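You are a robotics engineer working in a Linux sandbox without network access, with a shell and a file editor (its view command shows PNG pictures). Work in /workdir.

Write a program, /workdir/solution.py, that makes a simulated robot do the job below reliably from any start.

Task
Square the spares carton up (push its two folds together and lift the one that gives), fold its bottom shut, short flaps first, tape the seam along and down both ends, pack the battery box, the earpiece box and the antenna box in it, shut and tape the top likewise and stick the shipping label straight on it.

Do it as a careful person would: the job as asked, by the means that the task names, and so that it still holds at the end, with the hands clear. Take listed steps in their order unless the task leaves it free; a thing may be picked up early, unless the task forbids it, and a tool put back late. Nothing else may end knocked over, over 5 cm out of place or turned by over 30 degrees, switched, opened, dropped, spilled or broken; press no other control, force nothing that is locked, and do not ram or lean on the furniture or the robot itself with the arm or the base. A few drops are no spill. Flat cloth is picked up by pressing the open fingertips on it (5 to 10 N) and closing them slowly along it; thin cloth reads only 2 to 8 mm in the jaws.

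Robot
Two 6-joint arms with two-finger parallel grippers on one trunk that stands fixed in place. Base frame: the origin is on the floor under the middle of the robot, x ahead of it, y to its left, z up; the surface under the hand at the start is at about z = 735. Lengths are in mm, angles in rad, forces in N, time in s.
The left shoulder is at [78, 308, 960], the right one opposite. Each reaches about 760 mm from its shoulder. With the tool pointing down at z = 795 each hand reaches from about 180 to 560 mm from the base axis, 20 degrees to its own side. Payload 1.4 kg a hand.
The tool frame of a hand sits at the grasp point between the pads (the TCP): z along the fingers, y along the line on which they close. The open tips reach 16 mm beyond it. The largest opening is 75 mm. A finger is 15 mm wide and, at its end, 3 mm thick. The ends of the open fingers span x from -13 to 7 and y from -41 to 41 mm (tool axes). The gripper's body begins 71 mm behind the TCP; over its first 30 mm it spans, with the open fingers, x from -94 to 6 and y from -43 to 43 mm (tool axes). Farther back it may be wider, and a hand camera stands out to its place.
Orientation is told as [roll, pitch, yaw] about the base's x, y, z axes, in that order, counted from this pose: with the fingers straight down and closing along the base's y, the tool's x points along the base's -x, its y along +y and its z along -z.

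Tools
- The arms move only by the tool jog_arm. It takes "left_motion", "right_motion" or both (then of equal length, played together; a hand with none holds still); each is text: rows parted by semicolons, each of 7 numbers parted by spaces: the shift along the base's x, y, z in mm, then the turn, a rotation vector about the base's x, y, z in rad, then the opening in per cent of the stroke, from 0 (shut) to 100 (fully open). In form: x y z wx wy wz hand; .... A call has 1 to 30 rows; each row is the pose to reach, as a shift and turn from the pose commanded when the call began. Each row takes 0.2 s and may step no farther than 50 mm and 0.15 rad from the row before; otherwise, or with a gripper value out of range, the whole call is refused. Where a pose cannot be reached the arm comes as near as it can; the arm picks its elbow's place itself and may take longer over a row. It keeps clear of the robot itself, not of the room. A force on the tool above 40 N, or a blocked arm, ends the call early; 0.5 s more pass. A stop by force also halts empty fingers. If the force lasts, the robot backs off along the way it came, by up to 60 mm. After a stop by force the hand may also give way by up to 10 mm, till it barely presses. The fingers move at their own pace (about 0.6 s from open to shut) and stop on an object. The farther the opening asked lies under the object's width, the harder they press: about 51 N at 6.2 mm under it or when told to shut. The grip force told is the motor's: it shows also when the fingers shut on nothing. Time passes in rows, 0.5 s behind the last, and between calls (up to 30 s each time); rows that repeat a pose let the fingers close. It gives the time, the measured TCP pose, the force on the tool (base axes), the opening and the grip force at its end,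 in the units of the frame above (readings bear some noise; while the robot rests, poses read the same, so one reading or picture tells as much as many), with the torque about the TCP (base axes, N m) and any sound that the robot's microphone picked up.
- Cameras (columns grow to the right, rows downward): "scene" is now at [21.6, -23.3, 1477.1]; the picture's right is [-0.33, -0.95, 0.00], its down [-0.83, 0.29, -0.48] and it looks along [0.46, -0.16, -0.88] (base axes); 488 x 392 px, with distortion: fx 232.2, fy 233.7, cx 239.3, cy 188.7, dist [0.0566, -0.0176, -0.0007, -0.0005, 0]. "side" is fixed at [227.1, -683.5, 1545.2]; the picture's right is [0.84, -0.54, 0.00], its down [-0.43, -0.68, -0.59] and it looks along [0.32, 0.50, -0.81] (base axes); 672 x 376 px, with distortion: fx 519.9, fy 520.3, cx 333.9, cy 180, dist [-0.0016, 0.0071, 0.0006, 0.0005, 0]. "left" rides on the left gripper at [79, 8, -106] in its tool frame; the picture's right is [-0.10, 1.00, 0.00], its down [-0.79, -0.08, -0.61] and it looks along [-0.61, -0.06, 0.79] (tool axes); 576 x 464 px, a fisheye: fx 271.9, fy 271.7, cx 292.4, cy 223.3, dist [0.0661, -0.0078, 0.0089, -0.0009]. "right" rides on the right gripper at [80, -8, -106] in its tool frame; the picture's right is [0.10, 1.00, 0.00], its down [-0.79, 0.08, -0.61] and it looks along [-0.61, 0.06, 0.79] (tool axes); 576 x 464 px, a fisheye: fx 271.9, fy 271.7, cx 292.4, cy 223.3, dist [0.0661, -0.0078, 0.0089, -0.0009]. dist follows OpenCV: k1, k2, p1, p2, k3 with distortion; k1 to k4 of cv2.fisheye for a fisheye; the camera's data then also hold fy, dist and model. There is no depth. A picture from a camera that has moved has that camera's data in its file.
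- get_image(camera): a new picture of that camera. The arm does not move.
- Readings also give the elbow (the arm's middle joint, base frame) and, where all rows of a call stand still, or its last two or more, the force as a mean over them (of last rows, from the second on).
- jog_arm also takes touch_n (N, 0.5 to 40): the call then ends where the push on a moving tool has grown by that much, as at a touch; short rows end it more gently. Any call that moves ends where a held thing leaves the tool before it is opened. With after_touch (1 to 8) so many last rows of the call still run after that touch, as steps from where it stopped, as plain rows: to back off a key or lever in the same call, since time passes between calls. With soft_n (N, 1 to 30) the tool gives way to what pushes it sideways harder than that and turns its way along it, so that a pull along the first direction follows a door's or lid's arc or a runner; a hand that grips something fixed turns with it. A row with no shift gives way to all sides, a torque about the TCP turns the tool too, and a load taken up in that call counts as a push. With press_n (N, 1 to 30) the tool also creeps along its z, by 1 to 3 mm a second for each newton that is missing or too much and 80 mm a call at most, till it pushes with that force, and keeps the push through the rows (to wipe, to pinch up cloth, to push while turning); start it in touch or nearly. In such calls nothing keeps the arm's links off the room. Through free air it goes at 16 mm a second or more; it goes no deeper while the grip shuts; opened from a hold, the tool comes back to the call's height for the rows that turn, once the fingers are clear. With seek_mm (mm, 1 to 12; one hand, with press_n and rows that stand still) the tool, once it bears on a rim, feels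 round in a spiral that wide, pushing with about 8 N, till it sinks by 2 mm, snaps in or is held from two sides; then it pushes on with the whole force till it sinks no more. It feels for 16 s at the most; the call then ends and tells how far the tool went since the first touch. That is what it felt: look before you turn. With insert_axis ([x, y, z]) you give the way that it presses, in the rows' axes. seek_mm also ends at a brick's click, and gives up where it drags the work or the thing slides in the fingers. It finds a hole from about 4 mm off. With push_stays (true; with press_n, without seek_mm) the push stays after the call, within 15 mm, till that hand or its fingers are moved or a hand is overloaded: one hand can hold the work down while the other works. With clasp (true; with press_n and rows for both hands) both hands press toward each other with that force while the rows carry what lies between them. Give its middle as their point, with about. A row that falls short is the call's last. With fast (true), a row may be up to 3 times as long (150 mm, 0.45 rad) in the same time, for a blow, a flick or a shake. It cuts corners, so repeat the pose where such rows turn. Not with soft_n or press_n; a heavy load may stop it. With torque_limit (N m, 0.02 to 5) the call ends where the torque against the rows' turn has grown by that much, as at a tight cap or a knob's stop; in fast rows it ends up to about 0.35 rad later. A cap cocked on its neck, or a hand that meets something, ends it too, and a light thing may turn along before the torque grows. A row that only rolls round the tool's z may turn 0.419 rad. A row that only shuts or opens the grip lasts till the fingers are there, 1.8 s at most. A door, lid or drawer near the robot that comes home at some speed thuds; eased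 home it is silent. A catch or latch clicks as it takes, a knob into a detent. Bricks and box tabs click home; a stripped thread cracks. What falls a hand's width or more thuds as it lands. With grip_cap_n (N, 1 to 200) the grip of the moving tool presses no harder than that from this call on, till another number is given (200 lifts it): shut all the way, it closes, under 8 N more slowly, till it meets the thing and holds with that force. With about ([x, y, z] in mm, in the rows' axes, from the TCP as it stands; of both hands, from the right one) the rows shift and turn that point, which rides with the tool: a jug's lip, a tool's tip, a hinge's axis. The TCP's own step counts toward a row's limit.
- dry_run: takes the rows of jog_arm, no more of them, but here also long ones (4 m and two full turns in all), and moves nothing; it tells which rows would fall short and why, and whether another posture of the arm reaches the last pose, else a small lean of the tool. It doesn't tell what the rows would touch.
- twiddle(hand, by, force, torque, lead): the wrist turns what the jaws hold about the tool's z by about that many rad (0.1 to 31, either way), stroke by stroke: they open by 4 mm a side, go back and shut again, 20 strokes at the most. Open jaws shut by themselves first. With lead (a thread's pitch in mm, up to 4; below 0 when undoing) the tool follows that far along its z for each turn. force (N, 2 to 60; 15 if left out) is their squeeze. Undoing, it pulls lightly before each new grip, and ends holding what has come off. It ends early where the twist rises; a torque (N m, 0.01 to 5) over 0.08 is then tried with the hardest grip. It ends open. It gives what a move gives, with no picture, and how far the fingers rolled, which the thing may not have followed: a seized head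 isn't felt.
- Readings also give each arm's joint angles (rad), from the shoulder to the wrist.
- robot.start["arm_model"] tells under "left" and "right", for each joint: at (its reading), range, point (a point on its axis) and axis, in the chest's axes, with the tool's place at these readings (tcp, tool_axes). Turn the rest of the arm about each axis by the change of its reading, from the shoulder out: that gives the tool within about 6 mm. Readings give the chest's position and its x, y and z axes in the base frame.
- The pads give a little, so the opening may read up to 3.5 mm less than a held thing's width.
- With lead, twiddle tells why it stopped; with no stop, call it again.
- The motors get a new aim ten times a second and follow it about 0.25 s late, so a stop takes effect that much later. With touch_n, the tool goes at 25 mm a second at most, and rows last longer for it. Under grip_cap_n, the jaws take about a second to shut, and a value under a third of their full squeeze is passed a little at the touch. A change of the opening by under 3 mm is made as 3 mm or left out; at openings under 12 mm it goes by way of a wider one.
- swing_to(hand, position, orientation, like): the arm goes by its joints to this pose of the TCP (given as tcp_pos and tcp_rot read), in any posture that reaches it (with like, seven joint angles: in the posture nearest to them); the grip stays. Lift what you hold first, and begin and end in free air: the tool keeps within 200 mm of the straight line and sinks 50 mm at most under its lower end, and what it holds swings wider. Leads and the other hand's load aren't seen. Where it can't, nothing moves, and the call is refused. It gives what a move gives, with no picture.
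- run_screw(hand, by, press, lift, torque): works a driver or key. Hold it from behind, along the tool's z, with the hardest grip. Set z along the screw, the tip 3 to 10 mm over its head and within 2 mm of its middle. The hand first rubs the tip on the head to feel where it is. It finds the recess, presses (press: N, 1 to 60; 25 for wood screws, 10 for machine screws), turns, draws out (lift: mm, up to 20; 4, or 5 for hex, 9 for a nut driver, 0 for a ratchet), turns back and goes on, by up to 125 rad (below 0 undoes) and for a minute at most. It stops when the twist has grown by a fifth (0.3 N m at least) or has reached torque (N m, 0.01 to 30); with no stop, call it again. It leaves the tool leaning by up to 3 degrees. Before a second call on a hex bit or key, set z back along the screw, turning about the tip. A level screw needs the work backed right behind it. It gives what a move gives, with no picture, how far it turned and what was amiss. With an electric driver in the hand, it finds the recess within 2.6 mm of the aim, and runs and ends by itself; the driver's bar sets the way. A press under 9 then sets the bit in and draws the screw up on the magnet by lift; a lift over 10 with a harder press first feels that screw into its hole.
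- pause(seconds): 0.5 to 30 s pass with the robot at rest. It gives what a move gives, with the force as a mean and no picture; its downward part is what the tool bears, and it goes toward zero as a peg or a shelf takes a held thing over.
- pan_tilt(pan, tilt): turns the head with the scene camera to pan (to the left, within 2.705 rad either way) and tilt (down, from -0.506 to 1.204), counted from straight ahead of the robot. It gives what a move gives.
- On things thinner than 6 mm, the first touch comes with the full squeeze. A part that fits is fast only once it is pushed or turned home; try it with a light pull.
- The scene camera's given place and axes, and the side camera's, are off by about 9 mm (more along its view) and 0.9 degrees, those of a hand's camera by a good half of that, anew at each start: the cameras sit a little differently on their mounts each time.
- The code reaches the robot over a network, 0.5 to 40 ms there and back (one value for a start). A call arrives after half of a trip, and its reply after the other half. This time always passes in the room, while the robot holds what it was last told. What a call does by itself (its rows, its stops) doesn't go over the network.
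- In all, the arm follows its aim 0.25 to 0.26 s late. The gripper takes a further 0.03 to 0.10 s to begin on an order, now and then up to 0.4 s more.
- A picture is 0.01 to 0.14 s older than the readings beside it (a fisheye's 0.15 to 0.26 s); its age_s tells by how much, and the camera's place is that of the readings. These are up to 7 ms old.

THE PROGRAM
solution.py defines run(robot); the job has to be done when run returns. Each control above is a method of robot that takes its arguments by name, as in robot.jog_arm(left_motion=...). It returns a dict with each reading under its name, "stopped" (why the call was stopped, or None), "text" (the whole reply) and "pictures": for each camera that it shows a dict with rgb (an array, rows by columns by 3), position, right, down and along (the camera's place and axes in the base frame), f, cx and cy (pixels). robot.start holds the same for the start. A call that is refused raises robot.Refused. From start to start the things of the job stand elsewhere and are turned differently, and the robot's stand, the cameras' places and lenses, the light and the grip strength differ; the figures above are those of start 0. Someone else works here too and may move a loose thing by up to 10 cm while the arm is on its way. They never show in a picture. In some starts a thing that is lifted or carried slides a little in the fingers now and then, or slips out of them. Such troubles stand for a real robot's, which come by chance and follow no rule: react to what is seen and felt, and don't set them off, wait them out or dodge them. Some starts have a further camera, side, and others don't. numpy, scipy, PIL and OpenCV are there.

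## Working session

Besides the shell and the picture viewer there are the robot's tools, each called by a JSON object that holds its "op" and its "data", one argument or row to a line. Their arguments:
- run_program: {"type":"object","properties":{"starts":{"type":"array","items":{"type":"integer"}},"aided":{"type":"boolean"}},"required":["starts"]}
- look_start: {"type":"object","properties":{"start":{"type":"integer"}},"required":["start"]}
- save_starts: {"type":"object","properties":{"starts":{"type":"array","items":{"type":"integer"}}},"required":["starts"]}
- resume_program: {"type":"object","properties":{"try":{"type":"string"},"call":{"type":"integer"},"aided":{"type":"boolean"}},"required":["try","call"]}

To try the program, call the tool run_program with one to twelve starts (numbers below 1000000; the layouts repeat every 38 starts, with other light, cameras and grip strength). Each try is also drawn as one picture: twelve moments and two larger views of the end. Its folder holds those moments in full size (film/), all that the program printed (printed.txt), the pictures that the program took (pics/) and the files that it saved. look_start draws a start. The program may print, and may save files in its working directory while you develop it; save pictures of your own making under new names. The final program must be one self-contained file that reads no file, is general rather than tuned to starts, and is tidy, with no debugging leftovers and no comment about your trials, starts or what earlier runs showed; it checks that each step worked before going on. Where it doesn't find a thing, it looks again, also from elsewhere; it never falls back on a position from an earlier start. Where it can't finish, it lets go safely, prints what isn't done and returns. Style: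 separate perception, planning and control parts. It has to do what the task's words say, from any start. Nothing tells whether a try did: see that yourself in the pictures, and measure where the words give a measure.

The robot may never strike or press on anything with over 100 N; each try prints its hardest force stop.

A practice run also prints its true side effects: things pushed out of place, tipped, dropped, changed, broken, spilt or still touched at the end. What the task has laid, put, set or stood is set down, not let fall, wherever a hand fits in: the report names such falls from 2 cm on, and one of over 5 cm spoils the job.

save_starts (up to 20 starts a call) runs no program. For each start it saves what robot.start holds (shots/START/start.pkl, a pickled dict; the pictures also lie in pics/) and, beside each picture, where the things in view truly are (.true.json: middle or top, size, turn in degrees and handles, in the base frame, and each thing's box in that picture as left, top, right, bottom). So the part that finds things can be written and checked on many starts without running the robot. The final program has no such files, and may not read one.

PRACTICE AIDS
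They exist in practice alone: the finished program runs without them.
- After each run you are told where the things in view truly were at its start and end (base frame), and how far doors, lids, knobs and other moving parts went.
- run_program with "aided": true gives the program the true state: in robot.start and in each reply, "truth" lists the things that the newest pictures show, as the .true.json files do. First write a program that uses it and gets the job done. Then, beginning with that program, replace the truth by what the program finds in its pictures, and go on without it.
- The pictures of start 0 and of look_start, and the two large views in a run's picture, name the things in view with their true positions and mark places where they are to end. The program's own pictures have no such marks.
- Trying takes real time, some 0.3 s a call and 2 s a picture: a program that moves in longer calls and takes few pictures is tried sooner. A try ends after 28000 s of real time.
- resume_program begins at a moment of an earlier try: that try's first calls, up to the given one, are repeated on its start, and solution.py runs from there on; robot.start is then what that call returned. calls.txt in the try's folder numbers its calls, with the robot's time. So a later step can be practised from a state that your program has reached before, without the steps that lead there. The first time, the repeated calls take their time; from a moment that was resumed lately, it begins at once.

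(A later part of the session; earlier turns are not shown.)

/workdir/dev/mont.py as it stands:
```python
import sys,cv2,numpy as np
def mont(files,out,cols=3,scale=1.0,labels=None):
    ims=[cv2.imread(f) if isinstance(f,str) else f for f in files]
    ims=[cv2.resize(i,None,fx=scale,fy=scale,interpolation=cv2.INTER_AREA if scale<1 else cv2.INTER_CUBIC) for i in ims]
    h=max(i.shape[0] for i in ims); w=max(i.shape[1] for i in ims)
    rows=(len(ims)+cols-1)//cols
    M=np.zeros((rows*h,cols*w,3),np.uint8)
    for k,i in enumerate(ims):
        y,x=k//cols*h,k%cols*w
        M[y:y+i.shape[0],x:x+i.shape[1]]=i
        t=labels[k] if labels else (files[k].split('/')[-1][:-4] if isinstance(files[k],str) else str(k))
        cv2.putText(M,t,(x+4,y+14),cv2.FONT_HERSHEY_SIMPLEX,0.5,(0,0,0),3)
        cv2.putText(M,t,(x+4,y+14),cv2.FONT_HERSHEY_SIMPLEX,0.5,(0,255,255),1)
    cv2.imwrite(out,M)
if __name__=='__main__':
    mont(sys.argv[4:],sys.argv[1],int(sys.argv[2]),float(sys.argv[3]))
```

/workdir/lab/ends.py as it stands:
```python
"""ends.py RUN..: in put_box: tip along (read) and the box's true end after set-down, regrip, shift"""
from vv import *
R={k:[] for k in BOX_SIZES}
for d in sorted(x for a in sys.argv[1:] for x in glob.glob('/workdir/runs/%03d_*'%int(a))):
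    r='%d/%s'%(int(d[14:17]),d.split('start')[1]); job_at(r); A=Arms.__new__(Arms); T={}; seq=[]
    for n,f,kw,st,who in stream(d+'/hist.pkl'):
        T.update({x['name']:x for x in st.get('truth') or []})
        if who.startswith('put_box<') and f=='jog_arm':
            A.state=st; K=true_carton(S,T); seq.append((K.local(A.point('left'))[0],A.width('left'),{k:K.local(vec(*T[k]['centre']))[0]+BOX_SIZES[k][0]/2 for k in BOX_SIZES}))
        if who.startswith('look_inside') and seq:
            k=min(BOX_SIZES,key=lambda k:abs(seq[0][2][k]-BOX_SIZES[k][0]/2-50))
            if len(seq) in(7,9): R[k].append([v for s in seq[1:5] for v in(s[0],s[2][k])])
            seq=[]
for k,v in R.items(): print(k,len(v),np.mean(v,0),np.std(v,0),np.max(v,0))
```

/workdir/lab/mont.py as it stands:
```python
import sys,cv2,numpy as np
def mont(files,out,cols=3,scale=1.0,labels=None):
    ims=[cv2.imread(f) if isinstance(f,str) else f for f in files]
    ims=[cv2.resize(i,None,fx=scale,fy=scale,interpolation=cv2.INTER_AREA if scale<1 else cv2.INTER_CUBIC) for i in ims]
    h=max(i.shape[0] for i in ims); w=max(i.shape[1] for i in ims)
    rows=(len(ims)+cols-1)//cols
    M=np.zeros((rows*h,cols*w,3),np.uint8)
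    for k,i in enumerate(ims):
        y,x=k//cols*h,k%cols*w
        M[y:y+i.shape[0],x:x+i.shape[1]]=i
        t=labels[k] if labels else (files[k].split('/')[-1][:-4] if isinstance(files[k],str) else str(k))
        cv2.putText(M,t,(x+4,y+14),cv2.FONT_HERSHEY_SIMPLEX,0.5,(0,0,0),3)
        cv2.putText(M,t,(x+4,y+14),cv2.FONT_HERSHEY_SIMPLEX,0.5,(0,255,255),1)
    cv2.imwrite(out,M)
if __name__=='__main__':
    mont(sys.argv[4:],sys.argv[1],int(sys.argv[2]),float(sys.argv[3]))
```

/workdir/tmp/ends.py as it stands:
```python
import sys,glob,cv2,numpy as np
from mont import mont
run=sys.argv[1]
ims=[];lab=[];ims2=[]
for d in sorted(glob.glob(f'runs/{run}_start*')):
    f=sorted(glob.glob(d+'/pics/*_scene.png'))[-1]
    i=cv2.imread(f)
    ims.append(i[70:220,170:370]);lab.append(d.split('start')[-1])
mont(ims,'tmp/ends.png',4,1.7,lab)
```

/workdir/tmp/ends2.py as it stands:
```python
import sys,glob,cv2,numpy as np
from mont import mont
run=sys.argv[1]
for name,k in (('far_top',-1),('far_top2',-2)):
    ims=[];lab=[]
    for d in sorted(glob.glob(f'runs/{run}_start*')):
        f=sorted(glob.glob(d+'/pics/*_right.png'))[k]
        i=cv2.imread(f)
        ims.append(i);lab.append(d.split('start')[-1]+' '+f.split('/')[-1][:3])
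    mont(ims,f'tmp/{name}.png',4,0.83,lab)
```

{"op": "run_program", "data": {
  "starts": [6023,6024,6025,6026,6027,6028,6029,6030,6031,6032,6033,6034]
}}

```text
start 6023: the program ran to its end; ended at 1080 s after 556 calls; force stops 0; side effects: none; picture: runs/144_start6023/film.png
truly, at the start (base frame, mm): spares carton middle [421.0, -137.0, 737.0], turned -84.0 degrees; battery box middle [276.0, 40.0, 749.0], turned -165.0 degrees; spares carton inside top [376.0, -142.0, 823.0], turned -84.0 degrees; earpiece box middle [465.0, 57.0, 751.0], turned 20.0 degrees; antenna box middle [415.0, 178.0, 748.0], turned -32.0 degrees; shipping label middle [576.0, 100.0, 810.0], turned -69.0 degrees; spares carton left bottom flap middle [327.0, -112.0, 744.0], turned to 0.0 degrees (shut 90.0, open 0.0); spares carton front bottom flap middle [327.0, -148.0, 737.0], turned to 0.0 degrees (shut 90.0, open 0.0); spares carton left wall middle [417.0, -102.0, 744.0], turned to 2.0 degrees (shut 90.0, open 0.0); spares carton back bottom flap middle [346.0, -316.0, 747.0], turned to 0.0 degrees (shut 90.0, open 0.0); spares carton back wall middle [439.0, -306.0, 747.0], turned to 178.0 degrees (shut 90.0, open 0.0); spares carton left top flap middle [506.0, -93.0, 744.0], turned to 0.0 degrees (shut 90.0, open 0.0); spares carton front top flap middle [514.0, -127.0, 737.0], turned to 0.0 degrees (shut 90.0, open 0.0); spares carton back top flap middle [532.0, -296.0, 747.0], turned to 0.0 degrees (shut 90.0, open 0.0)
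truly, at the end (base frame, mm): spares carton middle [509.0, -139.0, 787.0], turned -47.0 degrees; battery box middle [408.0, -244.0, 755.0], turned -47.0 degrees; spares carton inside top [445.0, -197.0, 743.0], turned -47.0 degrees; earpiece box middle [498.0, -166.0, 757.0], turned -47.0 degrees; antenna box middle [442.0, -197.0, 755.0], turned -45.0 degrees; shipping label middle [483.0, -170.0, 840.0], turned -139.0 degrees; red tape gun middle [414.0, -535.0, 764.0], turned 9.0 degrees; spares carton back wall middle [382.0, -257.0, 787.0], turned to 90.3 degrees (shut 90.0, open 0.0); spares carton back top flap middle [414.0, -227.0, 838.0], turned to 90.3 degrees (shut 90.0, open 0.0); spares carton right top flap middle [499.0, -256.0, 833.0], turned to 91.3 degrees (shut 90.0, open 0.0); spares carton right wall middle [528.0, -287.0, 787.0], turned to 89.7 degrees (shut 90.0, open 0.0); spares carton back bottom flap middle [414.0, -227.0, 737.0], turned to 90.0 degrees (shut 90.0, open 0.0); spares carton right bottom flap middle [499.0, -256.0, 740.0], turned to 89.7 degrees (shut 90.0, open 0.0); spares carton front top flap middle [477.0, -168.0, 838.0], turned to 90.3 degrees (shut 90.0, open 0.0); label feeder middle [600.0, 109.0, 772.0], turned -69.0 degrees; spares carton left top flap middle [392.0, -140.0, 834.0], turned to 90.5 degrees (shut 90.0, open 0.0)
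truly, parts that move: spares carton left bottom flap turns from 90 (shut) to 0 (open) degrees: 0 at the start, -1.5 to 144.8 on the way, 89.7 at the end; spares carton front bottom flap turns from 90 (shut) to 0 (open) degrees: 0 at the start, -0.8 to 90.3 on the way, 90 at the end; spares carton left wall turns from 90 (shut) to 0 (open) degrees: 2 at the start, 2 to 135 on the way, 89.7 at the end; spares carton back bottom flap turns from 90 (shut) to 0 (open) degrees: 0 at the start, -11 to 90.3 on the way, 90 at the end; spares carton back wall turns from 90 (shut) to 0 (open) degrees: 178 at the start, 45 to 178 on the way, 90.3 at the end; spares carton left top flap turns from 90 (shut) to 0 (open) degrees: 0 at the start, 0 to 145.2 on the way, 90.5 at the end; spares carton front top flap turns from 90 (shut) to 0 (open) degrees: 0 at the start, -2 to 90.3 on the way, 90.3 at the end; spares carton back top flap turns from 90 (shut) to 0 (open) degrees: 0 at the start, -2 to 90.3 on the way, 90.3 at the end

start 6024: the program ran to its end; ended at 1136 s after 587 calls; force stops 0; side effects: none; picture: runs/144_start6024/film.png
truly, at the start (base frame, mm): spares carton middle [418.0, -142.0, 737.0], turned -83.0 degrees; battery box middle [487.0, 196.0, 749.0], turned 176.0 degrees; spares carton inside top [373.0, -147.0, 823.0], turned -83.0 degrees; earpiece box middle [366.0, 75.0, 751.0], turned 65.0 degrees; antenna box middle [625.0, 212.0, 748.0], turned 32.0 degrees; shipping label middle [578.0, 85.0, 810.0], turned -102.0 degrees; spares carton left bottom flap middle [324.0, -118.0, 744.0], turned to 0.0 degrees (shut 90.0, open 0.0); spares carton front bottom flap middle [324.0, -153.0, 737.0], turned to 0.0 degrees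 (shut 90.0, open 0.0); spares carton left wall middle [413.0, -107.0, 744.0], turned to 2.0 degrees (shut 90.0, open 0.0); spares carton left top flap middle [502.0, -96.0, 744.0], turned to 0.0 degrees (shut 90.0, open 0.0); spares carton back bottom flap middle [345.0, -322.0, 747.0], turned to 0.0 degrees (shut 90.0, open 0.0); spares carton front top flap middle [511.0, -130.0, 737.0], turned to 0.0 degrees (shut 90.0, open 0.0); spares carton back wall middle [439.0, -310.0, 747.0], turned to 178.0 degrees (shut 90.0, open 0.0); spares carton right bottom flap middle [354.0, -356.0, 740.0], turned to -0.0 degrees (shut 90.0, open 0.0); spares carton right wall middle [443.0, -345.0, 740.0], turned to 2.0 degrees (shut 90.0, open 0.0); spares carton back top flap middle [532.0, -299.0, 747.0], turned to 0.0 degrees (shut 90.0, open 0.0)
truly, at the end (base frame, mm): spares carton middle [536.0, -100.0, 787.0], turned -43.0 degrees; battery box middle [444.0, -214.0, 755.0], turned 137.0 degrees; spares carton inside top [477.0, -163.0, 743.0], turned -43.0 degrees; earpiece box middle [530.0, -134.0, 757.0], turned 140.0 degrees; antenna box middle [477.0, -167.0, 755.0], turned -41.0 degrees; shipping label middle [505.0, -133.0, 840.0], turned -134.0 degrees; spares carton back wall middle [419.0, -228.0, 787.0], turned to 90.9 degrees (shut 90.0, open 0.0); spares carton back top flap middle [448.0, -197.0, 838.0], turned to 90.2 degrees (shut 90.0, open 0.0); red tape gun middle [631.0, -555.0, 764.0], turned 5.0 degrees; spares carton right top flap middle [534.0, -218.0, 834.0], turned to 90.0 degrees (shut 90.0, open 0.0); spares carton right wall middle [566.0, -248.0, 787.0], turned to 89.1 degrees (shut 90.0, open 0.0)
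truly, parts that move: spares carton left bottom flap turns from 90 (shut) to 0 (open) degrees: 0 at the start, -1.5 to 146.8 on the way, 89.7 at the end; spares carton front bottom flap turns from 90 (shut) to 0 (open) degrees: 0 at the start, -0.8 to 90.3 on the way, 90 at the end; spares carton left wall turns from 90 (shut) to 0 (open) degrees: 2 at the start, 2 to 135 on the way, 89.1 at the end; spares carton left top flap turns from 90 (shut) to 0 (open) degrees: 0 at the start, 0 to 146.3 on the way, 90 at the end; spares carton back bottom flap turns from 90 (shut) to 0 (open) degrees: 0 at the start, -11.6 to 90.7 on the way, 90 at the end; spares carton front top flap turns from 90 (shut) to 0 (open) degrees: 0 at the start, -2.5 to 90.3 on the way, 90.3 at the end; spares carton back wall turns from 90 (shut) to 0 (open) degrees: 178 at the start, 45 to 178 on the way, 90.9 at the end; spares carton right bottom flap turns from 90 (shut) to 0 (open) degrees: -0 at the start, -0 to 139.8 on the way, 89.7 at the end
Trouble: the back flap does not give.
Trouble: the battery box is not between the fingers.

start 6025: the program ran to its end; ended at 1220 s after 632 calls; force stops 0; side effects: none; picture: runs/144_start6025/film.png
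truly, at the start (base frame, mm): spares carton middle [405.0, -264.0, 737.0], turned -59.0 degrees; battery box middle [372.0, 123.0, 749.0], turned 168.0 degrees; spares carton inside top [367.0, -287.0, 823.0], turned -59.0 degrees; earpiece box middle [294.0, -25.0, 751.0], turned -20.0 degrees; antenna box middle [491.0, -24.0, 748.0], turned 107.0 degrees; shipping label middle [626.0, 75.0, 810.0], turned -86.0 degrees; spares carton left bottom flap middle [310.0, -280.0, 744.0], turned to 0.0 degrees (shut 90.0, open 0.0); spares carton left wall middle [387.0, -234.0, 744.0], turned to 2.0 degrees (shut 90.0, open 0.0); spares carton front bottom flap middle [325.0, -312.0, 737.0], turned to 0.0 degrees (shut 90.0, open 0.0); spares carton left top flap middle [464.0, -188.0, 744.0], turned to 0.0 degrees (shut 90.0, open 0.0); spares carton front top flap middle [486.0, -216.0, 737.0], turned to 0.0 degrees (shut 90.0, open 0.0); spares carton back bottom flap middle [412.0, -458.0, 747.0], turned to 0.0 degrees (shut 90.0, open 0.0); spares carton back wall middle [492.0, -410.0, 747.0], turned to 178.0 degrees (shut 90.0, open 0.0); spares carton back top flap middle [573.0, -362.0, 747.0], turned to 0.0 degrees (shut 90.0, open 0.0); leaflet middle [756.0, -222.0, 868.0], turned -87.0 degrees
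truly, at the end (base frame, mm): spares carton middle [543.0, -116.0, 787.0], turned -43.0 degrees; battery box middle [452.0, -231.0, 755.0], turned 137.0 degrees; spares carton inside top [483.0, -179.0, 743.0], turned -43.0 degrees; earpiece box middle [535.0, -148.0, 757.0], turned -41.0 degrees; antenna box middle [483.0, -180.0, 755.0], turned 138.0 degrees; shipping label middle [516.0, -145.0, 840.0], turned -134.0 degrees; red tape gun middle [511.0, -606.0, 764.0], turned 16.0 degrees; spares carton back wall middle [425.0, -244.0, 787.0], turned to 90.7 degrees (shut 90.0, open 0.0); spares carton back top flap middle [455.0, -213.0, 838.0], turned to 90.2 degrees (shut 90.0, open 0.0); spares carton right top flap middle [541.0, -234.0, 834.0], turned to 90.4 degrees (shut 90.0, open 0.0); spares carton right wall middle [573.0, -264.0, 787.0], turned to 89.3 degrees (shut 90.0, open 0.0); spares carton back bottom flap middle [455.0, -213.0, 737.0], turned to 90.0 degrees (shut 90.0, open 0.0)
truly, parts that move: spares carton left bottom flap turns from 90 (shut) to 0 (open) degrees: 0 at the start, -1 to 145.6 on the way, 89.7 at the end; spares carton left wall turns from 90 (shut) to 0 (open) degrees: 2 at the start, 2 to 135 on the way, 89.3 at the end; spares carton front bottom flap turns from 90 (shut) to 0 (open) degrees: 0 at the start, -0.5 to 90.3 on the way, 90 at the end; spares carton left top flap turns from 90 (shut) to 0 (open) degrees: 0 at the start, 0 to 143.2 on the way, 90 at the end; spares carton front top flap turns from 90 (shut) to 0 (open) degrees: 0 at the start, -2.1 to 90.3 on the way, 90.3 at the end; spares carton back bottom flap turns from 90 (shut) to 0 (open) degrees: 0 at the start, -10.4 to 90.3 on the way, 90 at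 the end; spares carton back wall turns from 90 (shut) to 0 (open) degrees: 178 at the start, 45 to 178 on the way, 90.7 at the end; spares carton back top flap turns from 90 (shut) to 0 (open) degrees: 0 at the start, -2.3 to 90.3 on the way, 90.2 at the end

start 6026: the program ran to its end; ended at 1156 s after 597 calls; force stops 0; side effects: none; picture: runs/144_start6026/film.png
truly, at the start (base frame, mm): spares carton middle [389.0, -171.0, 737.0], turned -84.0 degrees; battery box middle [391.0, 19.0, 749.0], turned 104.0 degrees; spares carton inside top [345.0, -176.0, 823.0], turned -84.0 degrees; earpiece box middle [530.0, 144.0, 751.0], turned -97.0 degrees; antenna box middle [401.0, 154.0, 748.0], turned 104.0 degrees; shipping label middle [634.0, 22.0, 810.0], turned -104.0 degrees; spares carton left bottom flap middle [296.0, -145.0, 744.0], turned to 0.0 degrees (shut 90.0, open 0.0); spares carton front bottom flap middle [296.0, -181.0, 737.0], turned to 0.0 degrees (shut 90.0, open 0.0); spares carton left wall middle [386.0, -136.0, 744.0], turned to 2.0 degrees (shut 90.0, open 0.0); spares carton left top flap middle [475.0, -128.0, 744.0], turned to 0.0 degrees (shut 90.0, open 0.0); spares carton front top flap middle [483.0, -162.0, 737.0], turned to 0.0 degrees (shut 90.0, open 0.0); spares carton back bottom flap middle [312.0, -350.0, 747.0], turned to 0.0 degrees (shut 90.0, open 0.0); spares carton back wall middle [406.0, -341.0, 747.0], turned to 178.0 degrees (shut 90.0, open 0.0); spares carton right bottom flap middle [320.0, -384.0, 740.0], turned to -0.0 degrees (shut 90.0, open 0.0); spares carton right wall middle [409.0, -376.0, 740.0], turned to 2.0 degrees (shut 90.0, open 0.0); spares carton back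 top flap middle [499.0, -331.0, 747.0], turned to 0.0 degrees (shut 90.0, open 0.0)
truly, at the end (base frame, mm): spares carton middle [543.0, -125.0, 787.0], turned -43.0 degrees; battery box middle [452.0, -239.0, 755.0], turned 137.0 degrees; spares carton inside top [484.0, -188.0, 743.0], turned -43.0 degrees; earpiece box middle [535.0, -155.0, 757.0], turned -42.0 degrees; antenna box middle [478.0, -187.0, 755.0], turned 139.0 degrees; shipping label middle [519.0, -155.0, 840.0], turned -135.0 degrees; spares carton back wall middle [426.0, -254.0, 787.0], turned to 91.0 degrees (shut 90.0, open 0.0); red tape gun middle [599.0, -543.0, 764.0], turned 6.0 degrees; spares carton back top flap middle [456.0, -222.0, 838.0], turned to 90.2 degrees (shut 90.0, open 0.0); spares carton right top flap middle [542.0, -243.0, 834.0], turned to 90.4 degrees (shut 90.0, open 0.0); spares carton right wall middle [574.0, -272.0, 787.0], turned to 89.0 degrees (shut 90.0, open 0.0); spares carton back bottom flap middle [456.0, -222.0, 737.0], turned to 90.0 degrees (shut 90.0, open 0.0)
truly, parts that move: spares carton left bottom flap turns from 90 (shut) to 0 (open) degrees: 0 at the start, -1.2 to 142.1 on the way, 89.7 at the end; spares carton front bottom flap turns from 90 (shut) to 0 (open) degrees: 0 at the start, -1 to 90.3 on the way, 90 at the end; spares carton left wall turns from 90 (shut) to 0 (open) degrees: 2 at the start, 2 to 132.5 on the way, 89 at the end; spares carton left top flap turns from 90 (shut) to 0 (open) degrees: 0 at the start, 0 to 143.5 on the way, 90 at the end; spares carton front top flap turns from 90 (shut) to 0 (open) degrees: 0 at the start, -3.2 to 90.3 on the way, 90.3 at the end; spares carton back bottom flap turns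 from 90 (shut) to 0 (open) degrees: 0 at the start, -10.8 to 90.3 on the way, 90 at the end; spares carton back wall turns from 90 (shut) to 0 (open) degrees: 178 at the start, 47.5 to 178 on the way, 91 at the end; spares carton right bottom flap turns from 90 (shut) to 0 (open) degrees: -0 at the start, -0 to 143.4 on the way, 89.7 at the end

start 6027: the program ran to its end; ended at 1101 s after 582 calls; force stops 0; side effects: none; picture: runs/144_start6027/film.png
truly, at the start (base frame, mm): spares carton middle [400.0, -95.0, 737.0], turned -90.0 degrees; battery box middle [295.0, 110.0, 749.0], turned 0.0 degrees; spares carton inside top [355.0, -95.0, 823.0], turned -90.0 degrees; earpiece box middle [443.0, 87.0, 751.0], turned -73.0 degrees; antenna box middle [368.0, 259.0, 748.0], turned 5.0 degrees; shipping label middle [550.0, 150.0, 810.0], turned -90.0 degrees; spares carton left bottom flap middle [310.0, -60.0, 744.0], turned to 0.0 degrees (shut 90.0, open 0.0); spares carton front bottom flap middle [306.0, -95.0, 737.0], turned to 0.0 degrees (shut 90.0, open 0.0); spares carton left wall middle [400.0, -60.0, 744.0], turned to 2.0 degrees (shut 90.0, open 0.0); spares carton back bottom flap middle [306.0, -265.0, 747.0], turned to 0.0 degrees (shut 90.0, open 0.0); spares carton left top flap middle [490.0, -60.0, 744.0], turned to 0.0 degrees (shut 90.0, open 0.0); spares carton back wall middle [400.0, -265.0, 747.0], turned to 178.0 degrees (shut 90.0, open 0.0); spares carton front top flap middle [494.0, -95.0, 737.0], turned to 0.0 degrees (shut 90.0, open 0.0); spares carton right bottom flap middle [310.0, -300.0, 740.0], turned to -0.0 degrees (shut 90.0, open 0.0); spares carton right wall middle [400.0, -300.0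, 740.0], turned to 2.0 degrees (shut 90.0, open 0.0); spares carton back top flap middle [494.0, -265.0, 747.0], turned to 0.0 degrees (shut 90.0, open 0.0)
truly, at the end (base frame, mm): spares carton middle [537.0, -89.0, 787.0], turned -44.0 degrees; battery box middle [443.0, -202.0, 755.0], turned -44.0 degrees; spares carton inside top [477.0, -152.0, 743.0], turned -44.0 degrees; earpiece box middle [529.0, -120.0, 757.0], turned -44.0 degrees; antenna box middle [475.0, -150.0, 755.0], turned -43.0 degrees; shipping label middle [507.0, -123.0, 840.0], turned -134.0 degrees; red tape gun middle [414.0, -522.0, 764.0], turned 11.0 degrees; spares carton back wall middle [417.0, -215.0, 787.0], turned to 90.5 degrees (shut 90.0, open 0.0); label feeder middle [576.0, 150.0, 772.0], turned -90.0 degrees; spares carton back top flap middle [447.0, -184.0, 838.0], turned to 90.2 degrees (shut 90.0, open 0.0); spares carton right top flap middle [533.0, -207.0, 833.0], turned to 91.1 degrees (shut 90.0, open 0.0)
truly, parts that move: spares carton left bottom flap turns from 90 (shut) to 0 (open) degrees: 0 at the start, -1.5 to 148.1 on the way, 89.7 at the end; spares carton front bottom flap turns from 90 (shut) to 0 (open) degrees: 0 at the start, -0.3 to 90.3 on the way, 90 at the end; spares carton left wall turns from 90 (shut) to 0 (open) degrees: 2 at the start, 2 to 135 on the way, 89.5 at the end; spares carton back bottom flap turns from 90 (shut) to 0 (open) degrees: 0 at the start, -10.7 to 90.3 on the way, 90 at the end; spares carton left top flap turns from 90 (shut) to 0 (open) degrees: 0 at the start, 0 to 142.5 on the way, 90 at the end; spares carton back wall turns from 90 (shut) to 0 (open) degrees: 178 at the start, 45 to 178 on the way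, 90.5 at the end; spares carton front top flap turns from 90 (shut) to 0 (open) degrees: 0 at the start, -2.8 to 90.3 on the way, 90.3 at the end; spares carton right bottom flap turns from 90 (shut) to 0 (open) degrees: -0 at the start, -0 to 143 on the way, 89.7 at the end
Trouble: the battery box is not between the fingers.

start 6028: the program ran to its end; ended at 1087 s after 566 calls; force stops 0; side effects: none; picture: runs/144_start6028/film.png
truly, at the start (base frame, mm): spares carton middle [450.0, -195.0, 737.0], turned -90.0 degrees; battery box middle [461.0, 121.0, 749.0], turned -107.0 degrees; spares carton inside top [405.0, -195.0, 823.0], turned -90.0 degrees; earpiece box middle [509.0, -30.0, 751.0], turned 95.0 degrees; antenna box middle [310.0, 107.0, 748.0], turned 128.0 degrees; shipping label middle [600.0, 50.0, 810.0], turned -90.0 degrees; spares carton left bottom flap middle [360.0, -160.0, 744.0], turned to 0.0 degrees (shut 90.0, open 0.0); spares carton front bottom flap middle [356.0, -195.0, 737.0], turned to 0.0 degrees (shut 90.0, open 0.0); spares carton left wall middle [450.0, -160.0, 744.0], turned to 2.0 degrees (shut 90.0, open 0.0); spares carton back bottom flap middle [356.0, -365.0, 747.0], turned to 0.0 degrees (shut 90.0, open 0.0); spares carton left top flap middle [540.0, -160.0, 744.0], turned to 0.0 degrees (shut 90.0, open 0.0); spares carton back wall middle [450.0, -365.0, 747.0], turned to 178.0 degrees (shut 90.0, open 0.0); spares carton front top flap middle [544.0, -195.0, 737.0], turned to 0.0 degrees (shut 90.0, open 0.0); spares carton back top flap middle [544.0, -365.0, 747.0], turned to 0.0 degrees (shut 90.0, open 0.0)
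truly, at the end (base frame, mm): spares carton middle [533.0, -123.0, 787.0], turned -43.0 degrees; battery box middle [442.0, -237.0, 755.0], turned -43.0 degrees; spares carton inside top [474.0, -187.0, 743.0], turned -43.0 degrees; earpiece box middle [525.0, -153.0, 757.0], turned 137.0 degrees; antenna box middle [471.0, -189.0, 755.0], turned 138.0 degrees; shipping label middle [510.0, -164.0, 840.0], turned -135.0 degrees; red tape gun middle [464.0, -614.0, 764.0], turned 11.0 degrees; spares carton back wall middle [417.0, -252.0, 787.0], turned to 90.7 degrees (shut 90.0, open 0.0); spares carton back top flap middle [446.0, -220.0, 838.0], turned to 90.2 degrees (shut 90.0, open 0.0); spares carton right top flap middle [532.0, -241.0, 834.0], turned to 90.5 degrees (shut 90.0, open 0.0); spares carton right wall middle [564.0, -270.0, 787.0], turned to 89.3 degrees (shut 90.0, open 0.0); spares carton back bottom flap middle [446.0, -220.0, 737.0], turned to 90.0 degrees (shut 90.0, open 0.0)
truly, parts that move: spares carton left bottom flap turns from 90 (shut) to 0 (open) degrees: 0 at the start, 0 to 144.4 on the way, 89.7 at the end; spares carton front bottom flap turns from 90 (shut) to 0 (open) degrees: 0 at the start, -0.1 to 90.3 on the way, 90 at the end; spares carton left wall turns from 90 (shut) to 0 (open) degrees: 2 at the start, 2 to 135 on the way, 89.3 at the end; spares carton back bottom flap turns from 90 (shut) to 0 (open) degrees: 0 at the start, -11 to 90.3 on the way, 90 at the end; spares carton left top flap turns from 90 (shut) to 0 (open) degrees: 0 at the start, 0 to 140.9 on the way, 90 at the end; spares carton back wall turns from 90 (shut) to 0 (open) degrees: 178 at the start, 45 to 178 on the way, 90.7 at the end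; spares carton front top flap turns from 90 (shut) to 0 (open) degrees: 0 at the start, -2.5 to 90.3 on the way, 90.3 at the end; spares carton back top flap turns from 90 (shut) to 0 (open) degrees: 0 at the start, -1.1 to 90.3 on the way, 90.2 at the end

start 6029: the program ran to its end; ended at 1090 s after 571 calls; force stops 0; side effects: none; picture: runs/144_start6029/film.png
truly, at the start (base frame, mm): spares carton middle [384.0, -200.0, 737.0], turned -78.0 degrees; battery box middle [434.0, 163.0, 749.0], turned 146.0 degrees; spares carton inside top [341.0, -210.0, 823.0], turned -78.0 degrees; earpiece box middle [438.0, 7.0, 751.0], turned -88.0 degrees; antenna box middle [310.0, 36.0, 748.0], turned -66.0 degrees; shipping label middle [594.0, 106.0, 810.0], turned -94.0 degrees; spares carton left bottom flap middle [289.0, -185.0, 744.0], turned to 0.0 degrees (shut 90.0, open 0.0); spares carton front bottom flap middle [293.0, -220.0, 737.0], turned to 0.0 degrees (shut 90.0, open 0.0); spares carton left wall middle [377.0, -166.0, 744.0], turned to 2.0 degrees (shut 90.0, open 0.0); spares carton left top flap middle [465.0, -147.0, 744.0], turned to 0.0 degrees (shut 90.0, open 0.0); spares carton front top flap middle [476.0, -180.0, 737.0], turned to 0.0 degrees (shut 90.0, open 0.0); spares carton back bottom flap middle [329.0, -386.0, 747.0], turned to 0.0 degrees (shut 90.0, open 0.0); spares carton back wall middle [421.0, -366.0, 747.0], turned to 178.0 degrees (shut 90.0, open 0.0); spares carton right bottom flap middle [341.0, -420.0, 740.0], turned to -0.0 degrees (shut 90.0, open 0.0); spares carton right wall middle [428.0, -401.0, 740.0], turned to 2.0 degrees (shut 90.0, open 0.0); spares carton back top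 flap middle [513.0, -346.0, 747.0], turned to 0.0 degrees (shut 90.0, open 0.0)
truly, at the end (base frame, mm): spares carton middle [535.0, -122.0, 787.0], turned -43.0 degrees; battery box middle [445.0, -238.0, 755.0], turned 137.0 degrees; spares carton inside top [476.0, -186.0, 743.0], turned -43.0 degrees; earpiece box middle [527.0, -151.0, 757.0], turned -43.0 degrees; antenna box middle [475.0, -188.0, 755.0], turned -41.0 degrees; shipping label middle [508.0, -155.0, 840.0], turned -134.0 degrees; red tape gun middle [490.0, -565.0, 764.0], turned 5.0 degrees; spares carton back wall middle [419.0, -252.0, 787.0], turned to 91.1 degrees (shut 90.0, open 0.0); spares carton back top flap middle [449.0, -220.0, 838.0], turned to 90.2 degrees (shut 90.0, open 0.0); spares carton right top flap middle [535.0, -241.0, 834.0], turned to 90.0 degrees (shut 90.0, open 0.0); spares carton right wall middle [567.0, -270.0, 787.0], turned to 88.9 degrees (shut 90.0, open 0.0); spares carton back bottom flap middle [449.0, -220.0, 737.0], turned to 90.0 degrees (shut 90.0, open 0.0)
truly, parts that move: spares carton left bottom flap turns from 90 (shut) to 0 (open) degrees: 0 at the start, -0.3 to 145.9 on the way, 89.7 at the end; spares carton front bottom flap turns from 90 (shut) to 0 (open) degrees: 0 at the start, -0.5 to 90.3 on the way, 90 at the end; spares carton left wall turns from 90 (shut) to 0 (open) degrees: 2 at the start, 2 to 135 on the way, 88.9 at the end; spares carton left top flap turns from 90 (shut) to 0 (open) degrees: 0 at the start, 0 to 144.7 on the way, 90 at the end; spares carton front top flap turns from 90 (shut) to 0 (open) degrees: 0 at the start, -2.4 to 90.3 on the way, 90.3 at the end; spares carton back bottom flap turns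 from 90 (shut) to 0 (open) degrees: 0 at the start, -11.8 to 90.3 on the way, 90 at the end; spares carton back wall turns from 90 (shut) to 0 (open) degrees: 178 at the start, 45 to 178 on the way, 91.1 at the end; spares carton right bottom flap turns from 90 (shut) to 0 (open) degrees: -0 at the start, -0 to 147.8 on the way, 89.7 at the end

start 6030: the program ran to its end; ended at 1109 s after 571 calls; force stops 0; side effects: none; picture: runs/144_start6030/film.png
truly, at the start (base frame, mm): spares carton middle [500.0, -195.0, 737.0], turned -90.0 degrees; battery box middle [347.0, 57.0, 749.0], turned 64.0 degrees; spares carton inside top [455.0, -195.0, 823.0], turned -90.0 degrees; earpiece box middle [548.0, -11.0, 751.0], turned -172.0 degrees; antenna box middle [541.0, 149.0, 748.0], turned 157.0 degrees; shipping label middle [650.0, 50.0, 810.0], turned -90.0 degrees; spares carton front bottom flap middle [406.0, -195.0, 737.0], turned to 0.0 degrees (shut 90.0, open 0.0); spares carton left bottom flap middle [410.0, -160.0, 744.0], turned to 0.0 degrees (shut 90.0, open 0.0); spares carton back bottom flap middle [406.0, -365.0, 747.0], turned to 0.0 degrees (shut 90.0, open 0.0); spares carton right bottom flap middle [410.0, -400.0, 740.0], turned to -0.0 degrees (shut 90.0, open 0.0); spares carton left wall middle [500.0, -160.0, 744.0], turned to 2.0 degrees (shut 90.0, open 0.0); spares carton back wall middle [500.0, -365.0, 747.0], turned to 178.0 degrees (shut 90.0, open 0.0); spares carton right wall middle [500.0, -400.0, 740.0], turned to 2.0 degrees (shut 90.0, open 0.0); spares carton left top flap middle [590.0, -160.0, 744.0], turned to 0.0 degrees (shut 90.0, open 0.0); spares carton front top flap middle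 [594.0, -195.0, 737.0], turned to 0.0 degrees (shut 90.0, open 0.0); spares carton back top flap middle [594.0, -365.0, 747.0], turned to 0.0 degrees (shut 90.0, open 0.0)
truly, at the end (base frame, mm): spares carton middle [535.0, -116.0, 787.0], turned -43.0 degrees; battery box middle [446.0, -233.0, 755.0], turned 137.0 degrees; spares carton inside top [475.0, -179.0, 743.0], turned -43.0 degrees; earpiece box middle [528.0, -148.0, 757.0], turned 138.0 degrees; antenna box middle [475.0, -181.0, 755.0], turned 138.0 degrees; shipping label middle [505.0, -154.0, 840.0], turned -136.0 degrees; red tape gun middle [514.0, -618.0, 764.0], turned 10.0 degrees; spares carton back wall middle [421.0, -247.0, 787.0], turned to 92.3 degrees (shut 90.0, open 0.0); spares carton back top flap middle [450.0, -216.0, 838.0], turned to 90.2 degrees (shut 90.0, open 0.0); spares carton right top flap middle [534.0, -236.0, 834.0], turned to 90.0 degrees (shut 90.0, open 0.0); spares carton right wall middle [567.0, -265.0, 787.0], turned to 87.7 degrees (shut 90.0, open 0.0); spares carton back bottom flap middle [450.0, -216.0, 737.0], turned to 90.0 degrees (shut 90.0, open 0.0)
truly, parts that move: spares carton front bottom flap turns from 90 (shut) to 0 (open) degrees: 0 at the start, -0.3 to 90.3 on the way, 90 at the end; spares carton left bottom flap turns from 90 (shut) to 0 (open) degrees: 0 at the start, 0 to 146.1 on the way, 89.7 at the end; spares carton back bottom flap turns from 90 (shut) to 0 (open) degrees: 0 at the start, -10.9 to 90.3 on the way, 90 at the end; spares carton right bottom flap turns from 90 (shut) to 0 (open) degrees: -0 at the start, -0 to 146.1 on the way, 89.7 at the end; spares carton left wall turns from 90 (shut) to 0 (open) degrees: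 2 at the start, 2 to 135 on the way, 87.7 at the end; spares carton back wall turns from 90 (shut) to 0 (open) degrees: 178 at the start, 45 to 178 on the way, 92.3 at the end; spares carton right wall turns from 90 (shut) to 0 (open) degrees: 2 at the start, 2 to 135 on the way, 87.7 at the end; spares carton left top flap turns from 90 (shut) to 0 (open) degrees: 0 at the start, 0 to 145.2 on the way, 90 at the end

start 6031: the program ran to its end; ended at 1126 s after 575 calls; force stops 0; side effects: none; picture: runs/144_start6031/film.png
truly, at the start (base frame, mm): spares carton middle [400.0, -195.0, 737.0], turned -90.0 degrees; battery box middle [413.0, -3.0, 749.0], turned -147.0 degrees; spares carton inside top [355.0, -195.0, 823.0], turned -90.0 degrees; earpiece box middle [492.0, 173.0, 751.0], turned 6.0 degrees; antenna box middle [275.0, 130.0, 748.0], turned -44.0 degrees; shipping label middle [550.0, 50.0, 810.0], turned -90.0 degrees; spares carton back wall middle [400.0, -365.0, 747.0], turned to 178.0 degrees (shut 90.0, open 0.0); spares carton left wall middle [400.0, -160.0, 744.0], turned to 2.0 degrees (shut 90.0, open 0.0); spares carton front bottom flap middle [306.0, -195.0, 737.0], turned to 0.0 degrees (shut 90.0, open 0.0); spares carton back bottom flap middle [306.0, -365.0, 747.0], turned to 0.0 degrees (shut 90.0, open 0.0); spares carton left bottom flap middle [310.0, -160.0, 744.0], turned to 0.0 degrees (shut 90.0, open 0.0); spares carton front top flap middle [494.0, -195.0, 737.0], turned to 0.0 degrees (shut 90.0, open 0.0); spares carton right wall middle [400.0, -400.0, 740.0], turned to 2.0 degrees (shut 90.0, open 0.0); spares carton left top flap middle [490.0, -160.0, 744.0], turned to 0.0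 degrees (shut 90.0, open 0.0); spares carton back top flap middle [494.0, -365.0, 747.0], turned to 0.0 degrees (shut 90.0, open 0.0); spares carton right bottom flap middle [310.0, -400.0, 740.0], turned to -0.0 degrees (shut 90.0, open 0.0)
truly, at the end (base frame, mm): spares carton middle [542.0, -119.0, 787.0], turned -42.0 degrees; battery box middle [452.0, -234.0, 755.0], turned 138.0 degrees; spares carton inside top [484.0, -183.0, 743.0], turned -42.0 degrees; earpiece box middle [537.0, -150.0, 757.0], turned -42.0 degrees; antenna box middle [479.0, -184.0, 755.0], turned -40.0 degrees; shipping label middle [519.0, -155.0, 840.0], turned -134.0 degrees; red tape gun middle [413.0, -614.0, 764.0], turned 11.0 degrees; spares carton back wall middle [427.0, -249.0, 787.0], turned to 90.5 degrees (shut 90.0, open 0.0); spares carton back top flap middle [456.0, -217.0, 838.0], turned to 90.2 degrees (shut 90.0, open 0.0); spares carton right top flap middle [543.0, -236.0, 833.0], turned to 92.0 degrees (shut 90.0, open 0.0); spares carton right wall middle [575.0, -265.0, 787.0], turned to 89.5 degrees (shut 90.0, open 0.0); spares carton back bottom flap middle [456.0, -217.0, 737.0], turned to 90.0 degrees (shut 90.0, open 0.0)
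truly, parts that move: spares carton back wall turns from 90 (shut) to 0 (open) degrees: 178 at the start, 45.5 to 178 on the way, 90.5 at the end; spares carton left wall turns from 90 (shut) to 0 (open) degrees: 2 at the start, 2 to 134.5 on the way, 89.5 at the end; spares carton front bottom flap turns from 90 (shut) to 0 (open) degrees: 0 at the start, -0.1 to 90.3 on the way, 90 at the end; spares carton back bottom flap turns from 90 (shut) to 0 (open) degrees: 0 at the start, -16.1 to 90.3 on the way, 90 at the end; spares carton left bottom flap turns from 90 (shut) to 0 (open) degrees: 0 at the start, -1.5 to 142.4 on the way, 89.7 at the end; spares carton front top flap turns from 90 (shut) to 0 (open) degrees: 0 at the start, -2.1 to 90.3 on the way, 90.3 at the end; spares carton right wall turns from 90 (shut) to 0 (open) degrees: 2 at the start, 2 to 134.5 on the way, 89.5 at the end; spares carton left top flap turns from 90 (shut) to 0 (open) degrees: 0 at the start, 0 to 140.2 on the way, 90 at the end

start 6032: the program ran to its end; ended at 1064 s after 544 calls; force stops 0; side effects: none; picture: runs/144_start6032/film.png
truly, at the start (base frame, mm): spares carton middle [432.0, -117.0, 737.0], turned -75.0 degrees; battery box middle [319.0, 130.0, 749.0], turned -111.0 degrees; spares carton inside top [389.0, -129.0, 823.0], turned -75.0 degrees; earpiece box middle [474.0, 83.0, 751.0], turned -88.0 degrees; antenna box middle [442.0, 235.0, 748.0], turned -121.0 degrees; shipping label middle [645.0, 165.0, 810.0], turned -118.0 degrees; spares carton front bottom flap middle [342.0, -142.0, 737.0], turned to 0.0 degrees (shut 90.0, open 0.0); spares carton back bottom flap middle [386.0, -306.0, 747.0], turned to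 0.0 degrees (shut 90.0, open 0.0); spares carton left bottom flap middle [336.0, -107.0, 744.0], turned to 0.0 degrees (shut 90.0, open 0.0); spares carton back wall middle [477.0, -281.0, 747.0], turned to 178.0 degrees (shut 90.0, open 0.0); spares carton left wall middle [423.0, -83.0, 744.0], turned to 2.0 degrees (shut 90.0, open 0.0); spares carton front top flap middle [523.0, -92.0, 737.0], turned to 0.0 degrees (shut 90.0, open 0.0); spares carton back top flap middle [567.0, -256.0, 747.0], turned to 0.0 degrees (shut 90.0, open 0.0); spares carton left top flap middle [510.0, -60.0, 744.0], turned to 0.0 degrees (shut 90.0, open 0.0); red tape gun middle [515.0, -491.0, 764.0], turned 9.0 degrees; label feeder middle [668.0, 153.0, 772.0], turned -118.0 degrees
truly, at the end (base frame, mm): spares carton middle [537.0, -84.0, 787.0], turned -45.0 degrees; battery box middle [439.0, -193.0, 755.0], turned -45.0 degrees; spares carton inside top [476.0, -146.0, 743.0], turned -45.0 degrees; earpiece box middle [526.0, -111.0, 757.0], turned -45.0 degrees; antenna box middle [477.0, -149.0, 755.0], turned 136.0 degrees; shipping label middle [506.0, -114.0, 840.0], turned -135.0 degrees; red tape gun middle [514.0, -490.0, 764.0], turned 10.0 degrees; spares carton back wall middle [413.0, -206.0, 787.0], turned to 89.1 degrees (shut 90.0, open 0.0); spares carton back top flap middle [443.0, -175.0, 838.0], turned to 90.2 degrees (shut 90.0, open 0.0); spares carton right top flap middle [531.0, -200.0, 834.0], turned to 90.0 degrees (shut 90.0, open 0.0)
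truly, parts that move: spares carton front bottom flap turns from 90 (shut) to 0 (open) degrees: 0 at the start, -0.7 to 90.3 on the way, 90 at the end; spares carton back bottom flap turns from 90 (shut) to 0 (open) degrees: 0 at the start, -11 to 90.3 on the way, 90 at the end; spares carton left bottom flap turns from 90 (shut) to 0 (open) degrees: 0 at the start, -1.5 to 145 on the way, 89.7 at the end; spares carton back wall turns from 90 (shut) to 0 (open) degrees: 178 at the start, 45 to 178 on the way, 89.1 at the end; spares carton left wall turns from 90 (shut) to 0 (open) degrees: 2 at the start, 2 to 135 on the way, 90.9 at the end; spares carton front top flap turns from 90 (shut) to 0 (open) degrees: 0 at the start, -2.6 to 90.3 on the way, 90.3 at the end; spares carton back top flap turns from 90 (shut) to 0 (open) degrees: 0 at the start, -3.9 to 90.3 on the way, 90.2 at the end; spares carton left top flap turns from 90 (shut) to 0 (open) degrees: 0 at the start, 0 to 147 on the way, 90 at the end

start 6033: the program ran to its end; ended at 1231 s after 616 calls; force stops 0; side effects: none; picture: runs/144_start6033/film.png
truly, at the start (base frame, mm): spares carton middle [474.0, -95.0, 737.0], turned -81.0 degrees; battery box middle [420.0, 121.0, 749.0], turned 82.0 degrees; spares carton inside top [430.0, -102.0, 823.0], turned -81.0 degrees; earpiece box middle [531.0, 117.0, 751.0], turned 64.0 degrees; antenna box middle [405.0, 250.0, 748.0], turned 76.0 degrees; shipping label middle [672.0, 184.0, 810.0], turned -61.0 degrees; spares carton left bottom flap middle [380.0, -75.0, 744.0], turned to 0.0 degrees (shut 90.0, open 0.0); spares carton front bottom flap middle [382.0, -110.0, 737.0], turned to 0.0 degrees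 (shut 90.0, open 0.0); spares carton back bottom flap middle [408.0, -278.0, 747.0], turned to 0.0 degrees (shut 90.0, open 0.0); spares carton left wall middle [469.0, -61.0, 744.0], turned to 2.0 degrees (shut 90.0, open 0.0); spares carton right bottom flap middle [418.0, -312.0, 740.0], turned to -0.0 degrees (shut 90.0, open 0.0); spares carton back wall middle [501.0, -263.0, 747.0], turned to 178.0 degrees (shut 90.0, open 0.0); spares carton right wall middle [506.0, -298.0, 740.0], turned to 2.0 degrees (shut 90.0, open 0.0); spares carton left top flap middle [558.0, -47.0, 744.0], turned to 0.0 degrees (shut 90.0, open 0.0); spares carton front top flap middle [567.0, -81.0, 737.0], turned to 0.0 degrees (shut 90.0, open 0.0); spares carton back top flap middle [594.0, -249.0, 747.0], turned to 0.0 degrees (shut 90.0, open 0.0)
truly, at the end (base frame, mm): spares carton middle [533.0, -95.0, 787.0], turned -42.0 degrees; battery box middle [442.0, -210.0, 755.0], turned 137.0 degrees; spares carton inside top [475.0, -159.0, 743.0], turned -42.0 degrees; earpiece box middle [535.0, -134.0, 757.0], turned -42.0 degrees; antenna box middle [485.0, -178.0, 755.0], turned -41.0 degrees; shipping label middle [515.0, -141.0, 840.0], turned -134.0 degrees; red tape gun middle [524.0, -478.0, 764.0], turned 14.0 degrees; spares carton back wall middle [417.0, -224.0, 787.0], turned to 90.4 degrees (shut 90.0, open 0.0); spares carton back top flap middle [446.0, -193.0, 838.0], turned to 90.2 degrees (shut 90.0, open 0.0); spares carton right top flap middle [533.0, -213.0, 834.0], turned to 90.0 degrees (shut 90.0, open 0.0)
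truly, parts that move: spares carton left bottom flap turns from 90 (shut) to 0 (open) degrees: 0 at the start, -1.5 to 144.4 on the way, 89.7 at the end; spares carton front bottom flap turns from 90 (shut) to 0 (open) degrees: 0 at the start, -0.2 to 90.3 on the way, 90 at the end; spares carton back bottom flap turns from 90 (shut) to 0 (open) degrees: 0 at the start, -9.3 to 90.3 on the way, 90 at the end; spares carton left wall turns from 90 (shut) to 0 (open) degrees: 2 at the start, 2 to 135 on the way, 89.6 at the end; spares carton right bottom flap turns from 90 (shut) to 0 (open) degrees: -0 at the start, -0 to 143.2 on the way, 89.7 at the end; spares carton back wall turns from 90 (shut) to 0 (open) degrees: 178 at the start, 45 to 178 on the way, 90.4 at the end; spares carton right wall turns from 90 (shut) to 0 (open) degrees: 2 at the start, 2 to 135 on the way, 89.6 at the end; spares carton left top flap turns from 90 (shut) to 0 (open) degrees: 0 at the start, 0 to 146.1 on the way, 90 at the end
Trouble: the back flap does not give.

start 6034: the program ran to its end; ended at 1109 s after 571 calls; force stops 0; side effects: none; picture: runs/144_start6034/film.png
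truly, at the start (base frame, mm): spares carton middle [378.0, -159.0, 737.0], turned -68.0 degrees; battery box middle [296.0, 177.0, 749.0], turned -69.0 degrees; spares carton inside top [336.0, -175.0, 823.0], turned -68.0 degrees; earpiece box middle [503.0, 55.0, 751.0], turned -156.0 degrees; antenna box middle [541.0, 181.0, 748.0], turned -9.0 degrees; shipping label middle [608.0, 64.0, 810.0], turned -104.0 degrees; spares carton left bottom flap middle [281.0, -159.0, 744.0], turned to 0.0 degrees (shut 90.0, open 0.0); spares carton front bottom flap middle [290.0, -193.0, 737.0], turned to 0.0 degrees (shut 90.0, open 0.0); spares carton left wall middle [365.0, -126.0, 744.0], turned to 2.0 degrees (shut 90.0, open 0.0); spares carton left top flap middle [448.0, -93.0, 744.0], turned to 0.0 degrees (shut 90.0, open 0.0); spares carton back bottom flap middle [353.0, -351.0, 747.0], turned to 0.0 degrees (shut 90.0, open 0.0); spares carton front top flap middle [465.0, -124.0, 737.0], turned to 0.0 degrees (shut 90.0, open 0.0); spares carton back wall middle [440.0, -317.0, 747.0], turned to 178.0 degrees (shut 90.0, open 0.0); spares carton back top flap middle [527.0, -282.0, 747.0], turned to 0.0 degrees (shut 90.0, open 0.0)
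truly, at the end (base frame, mm): spares carton middle [539.0, -98.0, 787.0], turned -43.0 degrees; battery box middle [448.0, -213.0, 755.0], turned -43.0 degrees; spares carton inside top [480.0, -162.0, 743.0], turned -43.0 degrees; earpiece box middle [533.0, -131.0, 757.0], turned 139.0 degrees; antenna box middle [476.0, -163.0, 755.0], turned -41.0 degrees; shipping label middle [513.0, -133.0, 840.0], turned -133.0 degrees; red tape gun middle [535.0, -525.0, 764.0], turned 28.0 degrees; spares carton back wall middle [423.0, -227.0, 787.0], turned to 90.9 degrees (shut 90.0, open 0.0); spares carton back top flap middle [452.0, -195.0, 838.0], turned to 90.3 degrees (shut 90.0, open 0.0); spares carton right top flap middle [538.0, -216.0, 833.0], turned to 91.0 degrees (shut 90.0, open 0.0)
truly, parts that move: spares carton left bottom flap turns from 90 (shut) to 0 (open) degrees: 0 at the start, -1.5 to 147.2 on the way, 89.7 at the end; spares carton front bottom flap turns from 90 (shut) to 0 (open) degrees: 0 at the start, -0.2 to 90.3 on the way, 90 at the end; spares carton left wall turns from 90 (shut) to 0 (open) degrees: 2 at the start, 2 to 133.5 on the way, 89.1 at the end; spares carton left top flap turns from 90 (shut) to 0 (open) degrees: 0 at the start, 0 to 145.4 on the way, 90.2 at the end; spares carton back bottom flap turns from 90 (shut) to 0 (open) degrees: 0 at the start, -10.7 to 90.3 on the way, 90 at the end; spares carton front top flap turns from 90 (shut) to 0 (open) degrees: 0 at the start, -2.1 to 90.3 on the way, 90.3 at the end; spares carton back wall turns from 90 (shut) to 0 (open) degrees: 178 at the start, 46.5 to 178 on the way, 90.9 at the end; spares carton back top flap turns from 90 (shut) to 0 (open) degrees: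 0 at the start, -2.7 to 90.3 on the way, 90.3 at the end
```

```bash
cd /workdir && export OMP_NUM_THREADS=1 PYTHONPATH=$PYTHONPATH:lab:tmp && python3 tmp/ends.py 144; python3 tmp/ends2.py 144; ls -la tmp/ends.png tmp/far_top2.png; for d in runs/144_*; do echo "== $d"; cat $d/printed.txt; done
```

```text
-rw-r--r-- 1 agent agent 1398254 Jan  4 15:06 tmp/ends.png
-rw-r--r-- 1 agent agent 3031595 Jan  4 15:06 tmp/far_top2.png
== runs/144_start6023
== runs/144_start6024
Trouble: the back flap does not give.
Trouble: the battery box is not between the fingers.
== runs/144_start6025
== runs/144_start6026
== runs/144_start6027
Trouble: the battery box is not between the fingers.
== runs/144_start6028
== runs/144_start6029
== runs/144_start6030
== runs/144_start6031
== runs/144_start6032
== runs/144_start6033
Trouble: the back flap does not give.
== runs/144_start6034
```

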